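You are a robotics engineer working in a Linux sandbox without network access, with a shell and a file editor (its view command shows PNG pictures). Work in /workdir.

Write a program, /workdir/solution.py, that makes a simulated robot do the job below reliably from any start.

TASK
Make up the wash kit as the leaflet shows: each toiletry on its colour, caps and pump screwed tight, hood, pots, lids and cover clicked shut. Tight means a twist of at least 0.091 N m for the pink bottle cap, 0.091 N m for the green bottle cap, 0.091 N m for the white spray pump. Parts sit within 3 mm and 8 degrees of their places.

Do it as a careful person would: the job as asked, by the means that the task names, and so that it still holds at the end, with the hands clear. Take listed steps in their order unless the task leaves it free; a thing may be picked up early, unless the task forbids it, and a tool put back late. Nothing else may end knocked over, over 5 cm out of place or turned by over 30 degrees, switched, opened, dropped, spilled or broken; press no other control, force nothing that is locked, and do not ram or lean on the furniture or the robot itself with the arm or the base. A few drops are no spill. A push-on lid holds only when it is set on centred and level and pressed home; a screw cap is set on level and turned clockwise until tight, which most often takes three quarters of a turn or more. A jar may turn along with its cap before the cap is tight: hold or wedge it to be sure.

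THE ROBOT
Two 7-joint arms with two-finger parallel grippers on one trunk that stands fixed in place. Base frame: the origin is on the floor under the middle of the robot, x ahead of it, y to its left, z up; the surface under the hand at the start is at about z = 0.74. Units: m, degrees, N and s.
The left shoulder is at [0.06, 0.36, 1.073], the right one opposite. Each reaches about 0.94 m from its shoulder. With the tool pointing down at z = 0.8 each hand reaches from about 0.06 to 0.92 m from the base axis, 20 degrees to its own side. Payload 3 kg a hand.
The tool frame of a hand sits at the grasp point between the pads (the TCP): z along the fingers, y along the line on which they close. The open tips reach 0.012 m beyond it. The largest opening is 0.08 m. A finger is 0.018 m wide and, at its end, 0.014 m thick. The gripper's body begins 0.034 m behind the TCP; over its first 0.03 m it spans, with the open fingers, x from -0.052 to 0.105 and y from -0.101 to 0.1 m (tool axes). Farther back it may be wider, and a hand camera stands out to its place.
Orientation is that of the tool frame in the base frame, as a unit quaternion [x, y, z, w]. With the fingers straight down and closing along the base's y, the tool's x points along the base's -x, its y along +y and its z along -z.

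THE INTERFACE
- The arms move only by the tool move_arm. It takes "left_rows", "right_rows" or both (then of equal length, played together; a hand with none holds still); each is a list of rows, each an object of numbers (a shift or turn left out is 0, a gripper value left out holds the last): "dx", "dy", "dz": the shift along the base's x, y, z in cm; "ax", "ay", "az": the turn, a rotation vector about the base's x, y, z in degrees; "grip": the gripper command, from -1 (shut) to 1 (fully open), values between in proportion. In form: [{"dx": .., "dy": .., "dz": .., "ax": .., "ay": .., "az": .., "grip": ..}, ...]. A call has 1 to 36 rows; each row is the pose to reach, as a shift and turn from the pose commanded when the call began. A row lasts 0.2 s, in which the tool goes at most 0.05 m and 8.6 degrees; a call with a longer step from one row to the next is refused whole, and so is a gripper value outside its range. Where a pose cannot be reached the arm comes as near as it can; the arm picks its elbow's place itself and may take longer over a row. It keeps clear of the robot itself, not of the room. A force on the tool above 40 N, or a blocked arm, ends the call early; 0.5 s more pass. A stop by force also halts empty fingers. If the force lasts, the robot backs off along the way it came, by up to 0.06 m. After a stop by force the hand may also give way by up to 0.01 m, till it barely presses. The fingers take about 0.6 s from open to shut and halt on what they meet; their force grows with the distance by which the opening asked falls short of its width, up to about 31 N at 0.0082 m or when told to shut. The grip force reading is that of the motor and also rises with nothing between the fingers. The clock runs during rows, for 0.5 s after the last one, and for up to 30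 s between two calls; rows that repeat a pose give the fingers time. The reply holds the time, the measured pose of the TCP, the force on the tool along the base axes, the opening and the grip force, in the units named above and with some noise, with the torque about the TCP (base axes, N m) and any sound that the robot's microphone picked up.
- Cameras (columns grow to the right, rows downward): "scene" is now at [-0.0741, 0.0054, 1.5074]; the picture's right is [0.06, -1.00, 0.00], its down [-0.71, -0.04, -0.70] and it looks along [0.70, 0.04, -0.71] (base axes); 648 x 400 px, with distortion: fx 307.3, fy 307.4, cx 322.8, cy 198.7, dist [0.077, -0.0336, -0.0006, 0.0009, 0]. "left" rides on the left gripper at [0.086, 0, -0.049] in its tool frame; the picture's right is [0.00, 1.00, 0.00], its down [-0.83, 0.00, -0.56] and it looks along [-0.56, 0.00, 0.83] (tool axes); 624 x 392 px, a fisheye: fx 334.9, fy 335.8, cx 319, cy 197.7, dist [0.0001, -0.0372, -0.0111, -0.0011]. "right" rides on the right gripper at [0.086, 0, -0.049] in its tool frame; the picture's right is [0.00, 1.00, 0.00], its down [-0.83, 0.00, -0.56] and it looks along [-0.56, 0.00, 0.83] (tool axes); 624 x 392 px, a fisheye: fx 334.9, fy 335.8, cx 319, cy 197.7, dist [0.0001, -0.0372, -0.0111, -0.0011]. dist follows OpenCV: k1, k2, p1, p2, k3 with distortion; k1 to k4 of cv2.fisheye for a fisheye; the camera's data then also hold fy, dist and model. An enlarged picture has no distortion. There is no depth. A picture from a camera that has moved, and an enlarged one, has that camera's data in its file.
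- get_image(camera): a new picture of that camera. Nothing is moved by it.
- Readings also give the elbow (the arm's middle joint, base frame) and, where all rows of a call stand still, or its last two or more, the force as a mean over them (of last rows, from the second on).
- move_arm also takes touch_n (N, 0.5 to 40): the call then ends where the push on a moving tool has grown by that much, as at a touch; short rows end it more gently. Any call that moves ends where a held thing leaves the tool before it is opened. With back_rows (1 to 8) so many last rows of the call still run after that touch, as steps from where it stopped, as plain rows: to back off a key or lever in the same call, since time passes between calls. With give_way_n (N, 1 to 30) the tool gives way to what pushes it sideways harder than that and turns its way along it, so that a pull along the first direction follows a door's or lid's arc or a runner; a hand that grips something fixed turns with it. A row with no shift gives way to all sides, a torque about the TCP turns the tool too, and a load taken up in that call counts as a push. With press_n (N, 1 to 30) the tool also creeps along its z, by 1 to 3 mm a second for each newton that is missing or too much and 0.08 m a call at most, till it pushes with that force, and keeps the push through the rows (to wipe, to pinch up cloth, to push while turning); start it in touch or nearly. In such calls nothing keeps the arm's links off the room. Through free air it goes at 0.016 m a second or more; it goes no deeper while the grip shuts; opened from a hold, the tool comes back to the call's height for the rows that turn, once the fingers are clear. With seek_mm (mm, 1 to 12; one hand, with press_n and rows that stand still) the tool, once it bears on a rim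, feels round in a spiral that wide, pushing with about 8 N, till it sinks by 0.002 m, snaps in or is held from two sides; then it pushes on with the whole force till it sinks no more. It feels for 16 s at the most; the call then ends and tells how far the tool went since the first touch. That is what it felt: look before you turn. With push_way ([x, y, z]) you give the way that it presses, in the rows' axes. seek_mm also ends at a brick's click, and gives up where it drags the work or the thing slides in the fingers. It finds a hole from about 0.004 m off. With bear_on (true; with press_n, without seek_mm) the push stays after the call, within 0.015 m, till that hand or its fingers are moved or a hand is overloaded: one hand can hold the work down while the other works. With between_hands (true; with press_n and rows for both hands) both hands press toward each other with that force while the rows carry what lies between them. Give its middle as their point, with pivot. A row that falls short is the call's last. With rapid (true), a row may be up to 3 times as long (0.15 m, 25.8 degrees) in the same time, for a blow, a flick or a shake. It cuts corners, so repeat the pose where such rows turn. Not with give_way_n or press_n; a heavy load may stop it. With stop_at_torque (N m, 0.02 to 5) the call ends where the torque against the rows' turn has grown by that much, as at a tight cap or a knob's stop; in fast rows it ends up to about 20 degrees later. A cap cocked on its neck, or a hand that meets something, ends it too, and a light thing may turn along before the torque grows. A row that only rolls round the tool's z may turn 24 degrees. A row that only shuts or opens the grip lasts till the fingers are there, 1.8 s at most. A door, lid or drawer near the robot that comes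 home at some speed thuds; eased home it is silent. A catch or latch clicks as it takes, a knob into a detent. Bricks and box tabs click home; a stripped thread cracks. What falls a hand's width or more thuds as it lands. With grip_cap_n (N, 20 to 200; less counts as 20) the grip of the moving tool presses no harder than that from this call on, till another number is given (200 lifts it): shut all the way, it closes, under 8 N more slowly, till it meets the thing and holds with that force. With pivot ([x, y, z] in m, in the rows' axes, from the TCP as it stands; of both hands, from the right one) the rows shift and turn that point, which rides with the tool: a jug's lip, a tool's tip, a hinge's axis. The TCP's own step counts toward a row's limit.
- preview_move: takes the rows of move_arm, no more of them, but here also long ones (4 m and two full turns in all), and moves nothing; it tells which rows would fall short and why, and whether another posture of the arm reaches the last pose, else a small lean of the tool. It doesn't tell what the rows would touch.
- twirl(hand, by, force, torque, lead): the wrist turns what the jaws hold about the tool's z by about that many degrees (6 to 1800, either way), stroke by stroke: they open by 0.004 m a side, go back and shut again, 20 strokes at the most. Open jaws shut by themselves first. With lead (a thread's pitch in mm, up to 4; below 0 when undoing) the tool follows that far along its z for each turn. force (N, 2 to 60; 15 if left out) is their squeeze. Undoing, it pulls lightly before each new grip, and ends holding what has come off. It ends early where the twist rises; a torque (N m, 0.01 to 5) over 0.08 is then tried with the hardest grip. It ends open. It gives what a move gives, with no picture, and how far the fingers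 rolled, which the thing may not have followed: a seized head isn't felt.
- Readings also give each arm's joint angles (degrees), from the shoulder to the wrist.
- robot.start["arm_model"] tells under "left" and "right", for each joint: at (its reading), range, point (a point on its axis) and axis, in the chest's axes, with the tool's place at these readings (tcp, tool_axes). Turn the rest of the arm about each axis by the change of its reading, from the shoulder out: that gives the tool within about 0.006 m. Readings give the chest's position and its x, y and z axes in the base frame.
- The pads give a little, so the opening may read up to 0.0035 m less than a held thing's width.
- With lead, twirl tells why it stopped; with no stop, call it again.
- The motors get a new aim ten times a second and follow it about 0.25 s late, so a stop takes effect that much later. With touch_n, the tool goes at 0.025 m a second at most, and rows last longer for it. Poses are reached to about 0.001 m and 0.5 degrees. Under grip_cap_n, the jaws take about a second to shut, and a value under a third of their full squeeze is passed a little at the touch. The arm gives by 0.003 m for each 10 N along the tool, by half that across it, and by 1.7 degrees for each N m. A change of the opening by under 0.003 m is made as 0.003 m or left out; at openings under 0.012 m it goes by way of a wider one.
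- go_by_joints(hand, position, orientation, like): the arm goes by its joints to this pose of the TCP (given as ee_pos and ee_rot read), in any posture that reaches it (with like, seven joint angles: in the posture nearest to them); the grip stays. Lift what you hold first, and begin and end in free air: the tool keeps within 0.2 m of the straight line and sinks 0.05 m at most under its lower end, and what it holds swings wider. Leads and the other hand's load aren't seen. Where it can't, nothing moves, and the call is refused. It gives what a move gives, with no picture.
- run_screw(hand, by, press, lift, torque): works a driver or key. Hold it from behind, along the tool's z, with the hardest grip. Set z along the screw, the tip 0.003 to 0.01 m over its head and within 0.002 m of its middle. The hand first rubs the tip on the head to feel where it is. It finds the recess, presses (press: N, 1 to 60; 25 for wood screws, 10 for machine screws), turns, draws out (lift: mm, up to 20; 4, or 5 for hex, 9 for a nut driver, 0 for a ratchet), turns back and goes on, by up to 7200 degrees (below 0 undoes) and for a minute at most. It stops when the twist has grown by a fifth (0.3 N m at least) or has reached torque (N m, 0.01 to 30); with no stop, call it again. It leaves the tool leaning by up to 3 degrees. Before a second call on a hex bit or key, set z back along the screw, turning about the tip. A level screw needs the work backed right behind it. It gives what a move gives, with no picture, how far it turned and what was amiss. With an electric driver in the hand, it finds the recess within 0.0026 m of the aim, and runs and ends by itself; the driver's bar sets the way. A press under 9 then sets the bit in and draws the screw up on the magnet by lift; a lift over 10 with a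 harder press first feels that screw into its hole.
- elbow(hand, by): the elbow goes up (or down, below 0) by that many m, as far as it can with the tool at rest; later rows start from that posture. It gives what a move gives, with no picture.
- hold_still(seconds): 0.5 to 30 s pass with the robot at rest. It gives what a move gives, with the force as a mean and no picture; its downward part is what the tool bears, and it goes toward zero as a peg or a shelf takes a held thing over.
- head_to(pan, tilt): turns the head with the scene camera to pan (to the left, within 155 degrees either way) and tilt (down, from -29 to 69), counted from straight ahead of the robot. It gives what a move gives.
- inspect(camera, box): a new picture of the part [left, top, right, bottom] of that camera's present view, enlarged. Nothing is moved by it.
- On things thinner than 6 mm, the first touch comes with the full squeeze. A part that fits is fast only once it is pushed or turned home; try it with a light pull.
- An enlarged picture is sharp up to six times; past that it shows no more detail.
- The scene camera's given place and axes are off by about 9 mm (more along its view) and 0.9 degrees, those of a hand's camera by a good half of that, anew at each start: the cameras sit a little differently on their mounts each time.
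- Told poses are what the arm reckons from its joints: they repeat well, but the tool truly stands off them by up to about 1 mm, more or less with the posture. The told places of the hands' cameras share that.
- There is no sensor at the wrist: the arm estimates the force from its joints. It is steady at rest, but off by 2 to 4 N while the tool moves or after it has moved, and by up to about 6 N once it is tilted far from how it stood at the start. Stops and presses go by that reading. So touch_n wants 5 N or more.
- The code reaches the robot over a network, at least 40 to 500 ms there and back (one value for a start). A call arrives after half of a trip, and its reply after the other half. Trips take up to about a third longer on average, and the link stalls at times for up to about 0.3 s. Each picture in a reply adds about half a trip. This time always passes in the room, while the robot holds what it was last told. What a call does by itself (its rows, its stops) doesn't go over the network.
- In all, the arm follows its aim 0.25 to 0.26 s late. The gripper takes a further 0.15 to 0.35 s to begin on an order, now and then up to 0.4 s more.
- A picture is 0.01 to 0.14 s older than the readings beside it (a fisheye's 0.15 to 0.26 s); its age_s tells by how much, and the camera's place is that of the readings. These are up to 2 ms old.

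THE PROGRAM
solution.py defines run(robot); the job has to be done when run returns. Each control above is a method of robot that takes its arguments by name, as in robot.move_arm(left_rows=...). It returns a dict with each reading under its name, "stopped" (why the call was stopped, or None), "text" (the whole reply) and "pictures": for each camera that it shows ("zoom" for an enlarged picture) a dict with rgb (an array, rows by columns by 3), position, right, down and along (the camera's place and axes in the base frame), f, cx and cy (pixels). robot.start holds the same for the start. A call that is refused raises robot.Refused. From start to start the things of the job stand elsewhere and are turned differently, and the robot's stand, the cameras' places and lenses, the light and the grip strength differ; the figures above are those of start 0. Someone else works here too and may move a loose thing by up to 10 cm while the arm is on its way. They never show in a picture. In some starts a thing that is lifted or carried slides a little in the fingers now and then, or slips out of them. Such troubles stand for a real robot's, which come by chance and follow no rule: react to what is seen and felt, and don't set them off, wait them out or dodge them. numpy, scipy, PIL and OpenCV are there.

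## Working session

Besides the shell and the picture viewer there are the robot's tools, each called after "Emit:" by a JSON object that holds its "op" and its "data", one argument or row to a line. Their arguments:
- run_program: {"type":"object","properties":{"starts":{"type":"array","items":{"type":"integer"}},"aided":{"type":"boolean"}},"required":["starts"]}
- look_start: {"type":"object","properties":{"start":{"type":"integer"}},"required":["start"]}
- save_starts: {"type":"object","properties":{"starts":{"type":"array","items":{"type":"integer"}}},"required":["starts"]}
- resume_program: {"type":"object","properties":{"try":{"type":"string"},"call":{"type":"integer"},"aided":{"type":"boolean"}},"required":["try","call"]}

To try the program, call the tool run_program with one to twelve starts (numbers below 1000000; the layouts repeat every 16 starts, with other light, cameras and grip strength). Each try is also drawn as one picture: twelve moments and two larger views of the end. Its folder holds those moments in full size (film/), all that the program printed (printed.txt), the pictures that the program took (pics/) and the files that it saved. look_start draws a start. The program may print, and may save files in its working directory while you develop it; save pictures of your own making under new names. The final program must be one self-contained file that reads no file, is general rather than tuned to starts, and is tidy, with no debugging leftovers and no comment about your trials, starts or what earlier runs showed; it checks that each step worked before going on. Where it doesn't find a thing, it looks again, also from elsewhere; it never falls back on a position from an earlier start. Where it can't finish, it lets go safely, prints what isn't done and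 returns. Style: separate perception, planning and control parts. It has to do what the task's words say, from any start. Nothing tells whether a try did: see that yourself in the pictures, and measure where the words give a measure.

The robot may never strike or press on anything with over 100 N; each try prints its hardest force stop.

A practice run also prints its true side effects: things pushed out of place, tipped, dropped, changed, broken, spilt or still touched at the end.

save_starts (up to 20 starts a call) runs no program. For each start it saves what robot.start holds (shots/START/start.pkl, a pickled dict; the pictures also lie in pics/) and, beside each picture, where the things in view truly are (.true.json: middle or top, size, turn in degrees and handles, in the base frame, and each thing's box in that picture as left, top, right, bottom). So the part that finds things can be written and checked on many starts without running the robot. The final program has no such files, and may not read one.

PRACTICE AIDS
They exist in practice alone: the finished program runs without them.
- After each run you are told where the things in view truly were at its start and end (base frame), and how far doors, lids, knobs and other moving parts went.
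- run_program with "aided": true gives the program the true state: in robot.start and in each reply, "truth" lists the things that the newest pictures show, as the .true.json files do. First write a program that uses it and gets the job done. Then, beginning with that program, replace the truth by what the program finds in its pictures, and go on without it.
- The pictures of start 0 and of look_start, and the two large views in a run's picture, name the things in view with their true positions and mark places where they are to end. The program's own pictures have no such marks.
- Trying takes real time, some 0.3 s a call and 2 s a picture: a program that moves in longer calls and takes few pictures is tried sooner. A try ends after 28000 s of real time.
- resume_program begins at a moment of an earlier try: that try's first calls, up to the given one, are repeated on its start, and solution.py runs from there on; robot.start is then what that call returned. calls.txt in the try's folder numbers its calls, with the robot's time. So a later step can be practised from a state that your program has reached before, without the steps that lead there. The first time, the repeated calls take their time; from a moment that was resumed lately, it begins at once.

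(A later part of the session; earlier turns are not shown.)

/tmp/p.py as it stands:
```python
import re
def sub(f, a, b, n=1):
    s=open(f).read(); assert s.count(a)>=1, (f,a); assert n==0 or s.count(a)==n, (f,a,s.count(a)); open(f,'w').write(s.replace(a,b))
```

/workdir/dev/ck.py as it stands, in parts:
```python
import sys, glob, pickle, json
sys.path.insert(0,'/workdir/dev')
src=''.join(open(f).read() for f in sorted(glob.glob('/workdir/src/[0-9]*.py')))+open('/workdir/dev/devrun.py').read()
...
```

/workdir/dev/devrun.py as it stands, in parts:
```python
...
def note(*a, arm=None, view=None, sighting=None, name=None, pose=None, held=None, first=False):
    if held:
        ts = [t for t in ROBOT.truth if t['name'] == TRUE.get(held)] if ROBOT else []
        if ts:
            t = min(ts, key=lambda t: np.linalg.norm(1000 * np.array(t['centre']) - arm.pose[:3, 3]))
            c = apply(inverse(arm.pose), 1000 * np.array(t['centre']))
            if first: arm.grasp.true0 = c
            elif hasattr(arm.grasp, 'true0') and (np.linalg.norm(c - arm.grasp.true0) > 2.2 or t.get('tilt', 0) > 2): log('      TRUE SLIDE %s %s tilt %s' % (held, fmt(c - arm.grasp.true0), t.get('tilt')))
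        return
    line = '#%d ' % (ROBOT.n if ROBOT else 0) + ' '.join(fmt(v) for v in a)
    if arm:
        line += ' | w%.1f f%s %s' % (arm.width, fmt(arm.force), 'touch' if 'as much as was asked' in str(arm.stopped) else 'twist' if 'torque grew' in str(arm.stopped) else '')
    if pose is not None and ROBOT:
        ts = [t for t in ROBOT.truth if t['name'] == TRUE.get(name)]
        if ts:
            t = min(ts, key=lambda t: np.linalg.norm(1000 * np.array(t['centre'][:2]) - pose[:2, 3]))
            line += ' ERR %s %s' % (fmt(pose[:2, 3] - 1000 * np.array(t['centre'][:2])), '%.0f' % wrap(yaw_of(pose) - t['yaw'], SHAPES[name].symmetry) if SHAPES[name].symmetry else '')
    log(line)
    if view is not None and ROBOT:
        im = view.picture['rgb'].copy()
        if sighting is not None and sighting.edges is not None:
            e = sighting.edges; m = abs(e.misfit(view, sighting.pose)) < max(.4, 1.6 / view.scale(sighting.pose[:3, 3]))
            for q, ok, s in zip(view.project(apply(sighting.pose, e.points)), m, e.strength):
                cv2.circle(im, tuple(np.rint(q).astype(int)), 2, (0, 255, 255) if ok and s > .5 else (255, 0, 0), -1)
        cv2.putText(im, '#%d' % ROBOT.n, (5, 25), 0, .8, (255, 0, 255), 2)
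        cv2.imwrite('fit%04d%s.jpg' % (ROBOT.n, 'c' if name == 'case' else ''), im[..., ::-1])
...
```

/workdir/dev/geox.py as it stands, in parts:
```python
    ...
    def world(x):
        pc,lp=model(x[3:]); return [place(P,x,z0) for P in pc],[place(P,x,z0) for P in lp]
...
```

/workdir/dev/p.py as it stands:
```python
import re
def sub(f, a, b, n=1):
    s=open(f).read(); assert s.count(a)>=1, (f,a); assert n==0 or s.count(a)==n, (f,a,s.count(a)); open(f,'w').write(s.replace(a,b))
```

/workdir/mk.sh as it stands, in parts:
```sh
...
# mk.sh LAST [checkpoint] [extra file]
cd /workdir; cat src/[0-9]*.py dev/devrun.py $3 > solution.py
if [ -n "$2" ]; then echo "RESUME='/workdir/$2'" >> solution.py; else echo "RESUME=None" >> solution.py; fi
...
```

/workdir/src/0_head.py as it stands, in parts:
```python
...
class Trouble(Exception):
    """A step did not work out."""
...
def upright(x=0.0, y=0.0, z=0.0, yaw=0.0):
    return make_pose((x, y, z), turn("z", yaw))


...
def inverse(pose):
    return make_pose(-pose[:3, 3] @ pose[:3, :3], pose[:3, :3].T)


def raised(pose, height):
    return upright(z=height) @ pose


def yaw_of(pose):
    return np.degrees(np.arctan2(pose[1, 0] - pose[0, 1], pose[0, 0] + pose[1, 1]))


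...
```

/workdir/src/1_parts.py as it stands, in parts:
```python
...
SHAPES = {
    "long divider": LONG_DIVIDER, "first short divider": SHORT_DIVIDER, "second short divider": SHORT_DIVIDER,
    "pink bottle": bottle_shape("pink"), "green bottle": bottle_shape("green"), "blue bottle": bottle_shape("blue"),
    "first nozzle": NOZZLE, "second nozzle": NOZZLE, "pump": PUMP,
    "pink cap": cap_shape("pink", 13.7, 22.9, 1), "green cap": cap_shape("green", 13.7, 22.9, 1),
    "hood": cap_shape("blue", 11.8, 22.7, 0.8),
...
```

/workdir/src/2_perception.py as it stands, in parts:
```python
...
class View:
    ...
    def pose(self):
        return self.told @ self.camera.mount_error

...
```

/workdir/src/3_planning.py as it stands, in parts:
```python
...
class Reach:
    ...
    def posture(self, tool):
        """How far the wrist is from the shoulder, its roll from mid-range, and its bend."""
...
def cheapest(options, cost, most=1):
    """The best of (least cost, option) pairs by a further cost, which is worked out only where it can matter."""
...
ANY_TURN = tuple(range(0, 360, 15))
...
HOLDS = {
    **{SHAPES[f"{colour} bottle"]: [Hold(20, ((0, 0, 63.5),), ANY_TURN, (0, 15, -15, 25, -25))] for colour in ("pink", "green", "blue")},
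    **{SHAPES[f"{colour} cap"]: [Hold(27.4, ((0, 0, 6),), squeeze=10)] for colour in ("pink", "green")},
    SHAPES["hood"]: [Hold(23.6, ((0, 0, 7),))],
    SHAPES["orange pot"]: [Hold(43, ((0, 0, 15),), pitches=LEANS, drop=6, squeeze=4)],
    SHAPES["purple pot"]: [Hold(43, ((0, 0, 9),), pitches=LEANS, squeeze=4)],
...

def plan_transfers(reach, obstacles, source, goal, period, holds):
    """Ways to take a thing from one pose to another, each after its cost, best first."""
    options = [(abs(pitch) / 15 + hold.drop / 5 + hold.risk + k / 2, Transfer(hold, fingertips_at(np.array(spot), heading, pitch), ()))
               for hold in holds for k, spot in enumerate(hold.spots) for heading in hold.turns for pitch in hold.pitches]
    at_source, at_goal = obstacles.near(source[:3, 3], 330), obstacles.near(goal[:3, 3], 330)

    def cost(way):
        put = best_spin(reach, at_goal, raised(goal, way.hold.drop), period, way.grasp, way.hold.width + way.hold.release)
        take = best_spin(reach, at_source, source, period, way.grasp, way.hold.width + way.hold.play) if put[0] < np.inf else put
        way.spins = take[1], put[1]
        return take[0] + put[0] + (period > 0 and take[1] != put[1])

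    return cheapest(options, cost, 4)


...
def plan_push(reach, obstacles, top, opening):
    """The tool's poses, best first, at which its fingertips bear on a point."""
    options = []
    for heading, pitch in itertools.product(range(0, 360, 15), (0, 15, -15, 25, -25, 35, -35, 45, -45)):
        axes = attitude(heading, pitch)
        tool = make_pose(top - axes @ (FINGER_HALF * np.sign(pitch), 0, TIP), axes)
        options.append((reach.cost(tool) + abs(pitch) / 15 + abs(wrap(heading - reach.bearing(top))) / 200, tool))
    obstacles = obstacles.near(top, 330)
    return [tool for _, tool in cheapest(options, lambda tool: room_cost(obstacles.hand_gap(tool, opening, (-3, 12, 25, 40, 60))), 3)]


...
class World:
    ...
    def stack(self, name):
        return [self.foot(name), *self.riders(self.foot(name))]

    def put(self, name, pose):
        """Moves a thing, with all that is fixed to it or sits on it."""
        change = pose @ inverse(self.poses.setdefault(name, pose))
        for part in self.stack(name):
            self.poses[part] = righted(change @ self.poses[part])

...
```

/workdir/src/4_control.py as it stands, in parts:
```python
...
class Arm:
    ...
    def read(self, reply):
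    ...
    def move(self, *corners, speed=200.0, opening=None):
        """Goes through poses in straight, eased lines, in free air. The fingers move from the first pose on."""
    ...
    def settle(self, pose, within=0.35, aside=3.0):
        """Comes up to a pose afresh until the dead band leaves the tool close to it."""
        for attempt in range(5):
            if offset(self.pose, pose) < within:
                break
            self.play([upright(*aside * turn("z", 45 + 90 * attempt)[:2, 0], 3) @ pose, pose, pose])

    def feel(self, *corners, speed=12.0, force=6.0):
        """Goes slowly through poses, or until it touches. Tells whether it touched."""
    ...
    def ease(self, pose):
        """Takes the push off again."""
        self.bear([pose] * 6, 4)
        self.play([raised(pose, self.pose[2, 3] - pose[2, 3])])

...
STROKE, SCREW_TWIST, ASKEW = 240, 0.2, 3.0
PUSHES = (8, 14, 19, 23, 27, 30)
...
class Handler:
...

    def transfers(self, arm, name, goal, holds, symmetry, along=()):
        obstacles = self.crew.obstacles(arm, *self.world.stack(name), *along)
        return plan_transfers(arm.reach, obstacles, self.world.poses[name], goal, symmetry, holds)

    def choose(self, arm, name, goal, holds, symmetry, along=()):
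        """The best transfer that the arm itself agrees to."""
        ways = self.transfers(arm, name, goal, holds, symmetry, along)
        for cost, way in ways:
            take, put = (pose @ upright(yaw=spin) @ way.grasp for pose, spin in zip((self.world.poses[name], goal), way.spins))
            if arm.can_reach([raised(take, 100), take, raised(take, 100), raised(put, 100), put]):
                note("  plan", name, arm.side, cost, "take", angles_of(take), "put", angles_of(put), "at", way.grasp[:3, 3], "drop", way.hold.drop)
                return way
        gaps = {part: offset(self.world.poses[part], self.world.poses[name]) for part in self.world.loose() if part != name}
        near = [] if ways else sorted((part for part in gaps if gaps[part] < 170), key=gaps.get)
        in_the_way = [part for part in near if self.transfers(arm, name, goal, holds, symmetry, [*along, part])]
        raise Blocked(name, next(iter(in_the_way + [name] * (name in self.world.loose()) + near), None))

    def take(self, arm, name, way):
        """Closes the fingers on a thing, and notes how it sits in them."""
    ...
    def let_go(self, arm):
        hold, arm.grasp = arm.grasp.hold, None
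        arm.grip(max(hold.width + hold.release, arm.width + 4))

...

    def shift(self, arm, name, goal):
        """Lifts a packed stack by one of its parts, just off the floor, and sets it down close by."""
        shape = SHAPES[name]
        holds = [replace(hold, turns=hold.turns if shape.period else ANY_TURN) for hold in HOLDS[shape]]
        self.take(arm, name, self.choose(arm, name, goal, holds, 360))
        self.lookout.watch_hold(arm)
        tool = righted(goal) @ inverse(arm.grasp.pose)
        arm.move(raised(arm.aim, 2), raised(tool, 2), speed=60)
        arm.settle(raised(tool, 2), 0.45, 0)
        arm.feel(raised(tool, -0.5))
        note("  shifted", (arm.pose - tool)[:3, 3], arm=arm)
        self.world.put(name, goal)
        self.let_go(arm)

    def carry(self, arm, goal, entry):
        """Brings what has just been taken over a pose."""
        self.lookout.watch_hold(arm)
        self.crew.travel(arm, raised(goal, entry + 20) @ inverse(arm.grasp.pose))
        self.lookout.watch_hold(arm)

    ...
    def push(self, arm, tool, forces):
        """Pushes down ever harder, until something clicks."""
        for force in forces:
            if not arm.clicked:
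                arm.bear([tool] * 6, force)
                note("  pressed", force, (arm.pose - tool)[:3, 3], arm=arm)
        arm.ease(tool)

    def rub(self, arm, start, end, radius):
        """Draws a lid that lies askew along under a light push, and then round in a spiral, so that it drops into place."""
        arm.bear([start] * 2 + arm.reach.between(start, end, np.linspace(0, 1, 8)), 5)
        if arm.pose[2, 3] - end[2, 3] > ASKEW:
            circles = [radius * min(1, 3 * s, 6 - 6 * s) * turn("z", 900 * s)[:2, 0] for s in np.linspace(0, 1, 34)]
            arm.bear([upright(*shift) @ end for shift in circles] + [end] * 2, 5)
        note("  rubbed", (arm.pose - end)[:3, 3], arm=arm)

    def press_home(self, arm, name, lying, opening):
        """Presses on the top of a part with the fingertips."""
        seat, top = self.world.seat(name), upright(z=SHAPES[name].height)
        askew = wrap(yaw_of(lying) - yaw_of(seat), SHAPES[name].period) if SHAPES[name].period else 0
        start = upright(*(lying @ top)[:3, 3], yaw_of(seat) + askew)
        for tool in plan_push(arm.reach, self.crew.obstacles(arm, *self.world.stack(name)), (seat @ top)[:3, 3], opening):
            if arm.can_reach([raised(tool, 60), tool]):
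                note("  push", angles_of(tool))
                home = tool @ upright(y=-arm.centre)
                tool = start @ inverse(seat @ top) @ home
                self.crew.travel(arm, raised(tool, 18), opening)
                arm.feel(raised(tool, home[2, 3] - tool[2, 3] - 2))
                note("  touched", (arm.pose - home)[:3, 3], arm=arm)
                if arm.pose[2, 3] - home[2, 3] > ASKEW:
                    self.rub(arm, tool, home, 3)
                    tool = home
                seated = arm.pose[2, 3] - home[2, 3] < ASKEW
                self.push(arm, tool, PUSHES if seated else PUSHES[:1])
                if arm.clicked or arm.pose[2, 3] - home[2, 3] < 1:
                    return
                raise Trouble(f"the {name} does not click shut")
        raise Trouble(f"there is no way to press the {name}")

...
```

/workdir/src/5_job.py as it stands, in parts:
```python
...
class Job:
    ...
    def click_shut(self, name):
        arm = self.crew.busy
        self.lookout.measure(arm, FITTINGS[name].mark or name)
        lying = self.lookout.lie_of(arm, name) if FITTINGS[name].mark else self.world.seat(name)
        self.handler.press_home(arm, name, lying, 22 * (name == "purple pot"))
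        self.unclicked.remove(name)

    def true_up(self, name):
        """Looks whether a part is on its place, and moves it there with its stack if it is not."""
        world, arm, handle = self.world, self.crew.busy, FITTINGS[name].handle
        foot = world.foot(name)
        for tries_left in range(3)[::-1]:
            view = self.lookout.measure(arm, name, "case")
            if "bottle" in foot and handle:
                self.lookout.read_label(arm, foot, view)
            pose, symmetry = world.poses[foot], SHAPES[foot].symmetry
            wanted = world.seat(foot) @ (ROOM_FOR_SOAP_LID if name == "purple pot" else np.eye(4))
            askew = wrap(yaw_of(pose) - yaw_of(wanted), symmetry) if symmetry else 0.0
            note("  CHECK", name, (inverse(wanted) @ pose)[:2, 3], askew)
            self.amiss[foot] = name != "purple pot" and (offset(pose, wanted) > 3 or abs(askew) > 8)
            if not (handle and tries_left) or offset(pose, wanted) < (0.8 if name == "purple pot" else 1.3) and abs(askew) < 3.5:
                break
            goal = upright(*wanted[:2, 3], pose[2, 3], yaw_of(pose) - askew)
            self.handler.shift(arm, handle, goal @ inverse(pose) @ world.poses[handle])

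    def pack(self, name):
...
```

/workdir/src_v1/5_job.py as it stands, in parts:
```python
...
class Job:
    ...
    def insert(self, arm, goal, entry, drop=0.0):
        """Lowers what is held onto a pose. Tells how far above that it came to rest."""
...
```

```bash
cd /workdir; cat runs/038_start5/log.txt | cut -c1-200
```

```text
#743 0 30 0 z 0.57 pressed [-0.6 -0.4 0.6] [0.0 0.0 -0.3] tcp above 13.57 [24.9 33.0 -3.4 127.6 5.4 19.6 -12.8] [460.6 36.1 19.5] | w0.0 f[2.0 -2.2 15.2] 
#749 0 30 -15 z 0.88 pressed [-0.1 0.5 0.8] [0.1 -0.3 0.3] tcp above 15.67 [27.0 35.7 -5.6 118.0 1.7 40.9 -9.5] [505.7 39.0 41.3] | w0.0 f[-0.4 -1.1 14.7] 
#755 0 30 -25 z 0.68 pressed [-0.2 0.2 0.7] [-0.0 -0.1 0.3] tcp above 16.27 [27.4 40.2 -5.7 108.2 0.3 56.4 -8.3] [546.6 39.7 56.6] | w0.0 f[-1.8 -0.9 14.7] 
#761 0 30 -35 z 0.66 pressed [0.1 0.2 0.6] [-0.2 -0.2 0.2] tcp above 16.37 [27.4 46.2 -5.6 97.4 -0.7 71.2 -7.5] [588.3 40.2 71.5] | w0.0 f[1.9 -1.4 13.4] 
#767 0 30 -45 z 0.91 pressed [0.1 0.2 0.8] [-0.0 -0.2 0.1] tcp above 16.37 [27.0 53.5 -5.1 85.0 -1.6 86.0 -7.1] [629.2 40.2 86.3] | w0.0 f[2.6 -0.9 14.0] 
#773 0 120 15 z 0.38 pressed [-0.1 -0.2 0.4] [-0.1 -0.1 0.2] tcp above 15.27 [-10.0 37.4 26.5 125.6 -3.7 24.6 -104.4] [477.7 -83.8 28.9] | w0.0 f[2.4 -1.9 15.2] 
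#779 0 120 35 z 0.46 pressed [-0.0 0.1 0.5] [-0.1 -0.2 0.1] tcp above 16.27 [-26.5 46.5 38.6 119.7 7.7 36.5 -120.9] [510.9 -100.8 48.4] | w0.0 f[4.2 2.6 16.0] 
#785 0 120 -35 z 0.96 pressed [-0.4 0.5 0.9] [0.2 -0.1 -0.2] tcp above 16.67 [42.4 35.8 -15.5 123.2 -52.7 33.3 -42.5] [486.9 7.6 40.1] | w0.0 f[1.0 -2.1 14.2] 
#791 0 30 15 z 0.78 pressed [-0.0 0.2 0.8] [-0.0 -0.2 0.0] tcp above 15.67 [17.4 33.8 5.3 134.3 14.3 -3.1 -23.0] [432.3 -81.3 2.6] | w0.0 f[0.2 1.3 14.3] 
#797 44 30 0 z 0.77 pressed [0.0 0.4 0.7] [0.1 -0.2 0.0] tcp above 13.67 [27.7 33.2 -5.7 127.5 9.3 19.5 -15.8] [460.7 35.9 19.3] | w44.3 f[2.8 -1.2 15.2] 
#803 44 30 -15 z 0.88 pressed [-0.2 -0.0 0.7] [0.2 -0.5 -0.3] tcp above 15.57 [30.0 35.9 -8.5 118.0 4.7 41.0 -11.3] [505.0 39.3 41.0] | w44.3 f[-2.7 0.5 16.2] 
#809 44 30 -35 z 0.56 pressed [0.1 0.1 0.6] [0.1 -0.4 -0.2] tcp above 16.37 [29.9 46.3 -8.6 97.6 1.8 70.9 -8.9] [587.1 40.3 71.0] | w44.3 f[0.8 -0.3 13.2] 
#815 44 120 25 z 0.48 pressed [-0.2 -0.3 0.5] [-0.3 -0.0 0.1] tcp above 16.07 [-20.7 42.1 34.9 123.1 0.5 29.9 -111.9] [493.7 -93.8 38.3] | w44.3 f[-0.7 1.4 15.2] 
```

```bash
cd /workdir; cat > /tmp/e.py <<'E'
import sys; sys.path.insert(0,'/workdir/dev')
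from p import sub
def between(f,a,b,new):
    s=open(f).read(); i=s.index(a); j=s.index(b,i) if b else len(s); open(f,'w').write(s[:i]+new+s[j:])
f='src/4_control.py'
between(f,'    def shift(self','    def carry(self','''    def shift(self, arm, name, step, spin):
        """Lifts a packed stack by one of its parts, just off the floor, and sets it down moved and turned by so much."""
        def goal():
            return upright(*step) @ self.world.poses[name] @ upright(yaw=spin)

        holds = [replace(hold, turns=hold.turns if SHAPES[name].period else ANY_TURN) for hold in HOLDS[SHAPES[name]]]
        self.take(arm, name, self.choose(arm, name, goal(), holds, 360))
        tool = goal() @ inverse(arm.grasp.pose)
        arm.move(raised(arm.aim, 2), raised(tool, 2), speed=60)
        arm.settle(raised(tool, 2), 0.45, 0)
        arm.feel(raised(tool, -0.5))
        note("  shifted", (arm.pose - tool)[:3, 3], arm=arm)
        self.world.put(name, goal())
        self.let_go(arm)

''')
between(f,'                if arm.pose[2, 3] - home[2, 3] > ASKEW:\n                    self.rub','        raise Trouble(f"there is no way to press','''                for radius in (0, 2.5, 4):
                    if radius:
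                        self.rub(arm, tool, home, radius)
                        tool = home
                    if arm.pose[2, 3] - home[2, 3] < ASKEW:
                        self.push(arm, tool, PUSHES)
                    if arm.clicked or arm.pose[2, 3] - home[2, 3] < 0.5:
                        return arm.clicked
                arm.ease(tool)
                raise Trouble(f"the {name} does not click shut")
''')
sub(f,'''"""Presses on the top of a part with the fingertips."""''','''"""Presses on the top of a part with the fingertips. Tells whether it clicked."""''')
sub(f,'''        if arm.pose[2, 3] - end[2, 3] > ASKEW:
''','''        if arm.pose[2, 3] - end[2, 3] > 1:
''')
sub(f,'''symmetry, along=()):
        obstacles = self.crew.obstacles(arm, *self.world.stack(name), *along)
        return plan_transfers(arm.reach, obstacles, self.world.poses[name], goal, symmetry, holds)''','''symmetry, along=(), most=1):
        obstacles = self.crew.obstacles(arm, *self.world.stack(name), *along)
        return plan_transfers(arm.reach, obstacles, self.world.poses[name], goal, symmetry, holds, most)''')
sub(f,'ways = self.transfers(arm, name, goal, holds, symmetry, along)','ways = self.transfers(arm, name, goal, holds, symmetry, along, 10)')
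f='src/3_planning.py'
sub(f,'goal, period, holds):','goal, period, holds, most):')
sub(f,'cheapest(options, cost, 4)','cheapest(options, cost, most)')
sub(f,'(-3, 12, 25, 40, 60))), 3)]','(-3, 12, 25, 40, 60))), 8)]')
f='src/5_job.py'
sub(f,'''            goal = upright(*wanted[:2, 3], pose[2, 3], yaw_of(pose) - askew)
            self.handler.shift(arm, handle, goal @ inverse(pose) @ world.poses[handle])
''','''            self.handler.shift(arm, handle, (wanted - pose)[:2, 3], -askew)
''')
sub(f,'''        self.handler.press_home(arm, name, lying, 22 * (name == "purple pot"))
''','''        self.amiss[name] = not self.handler.press_home(arm, name, lying, 22 * (name == "purple pot"))
''')
f='dev/devrun.py'
sub(f,"        line += ' | w%.1f","        if 'took' in line or 'pressed 8' in line: line += ' j%s m%s' % (np.rint(arm.reply[arm.side + '_joint angles'][4:]).astype(int), np.rint(arm.reach.posture(arm.pose)).astype(int))\n        line += ' | w%.1f")
E
python3 /tmp/e.py; ./mk.sh 99
```

```text
(no output)
```

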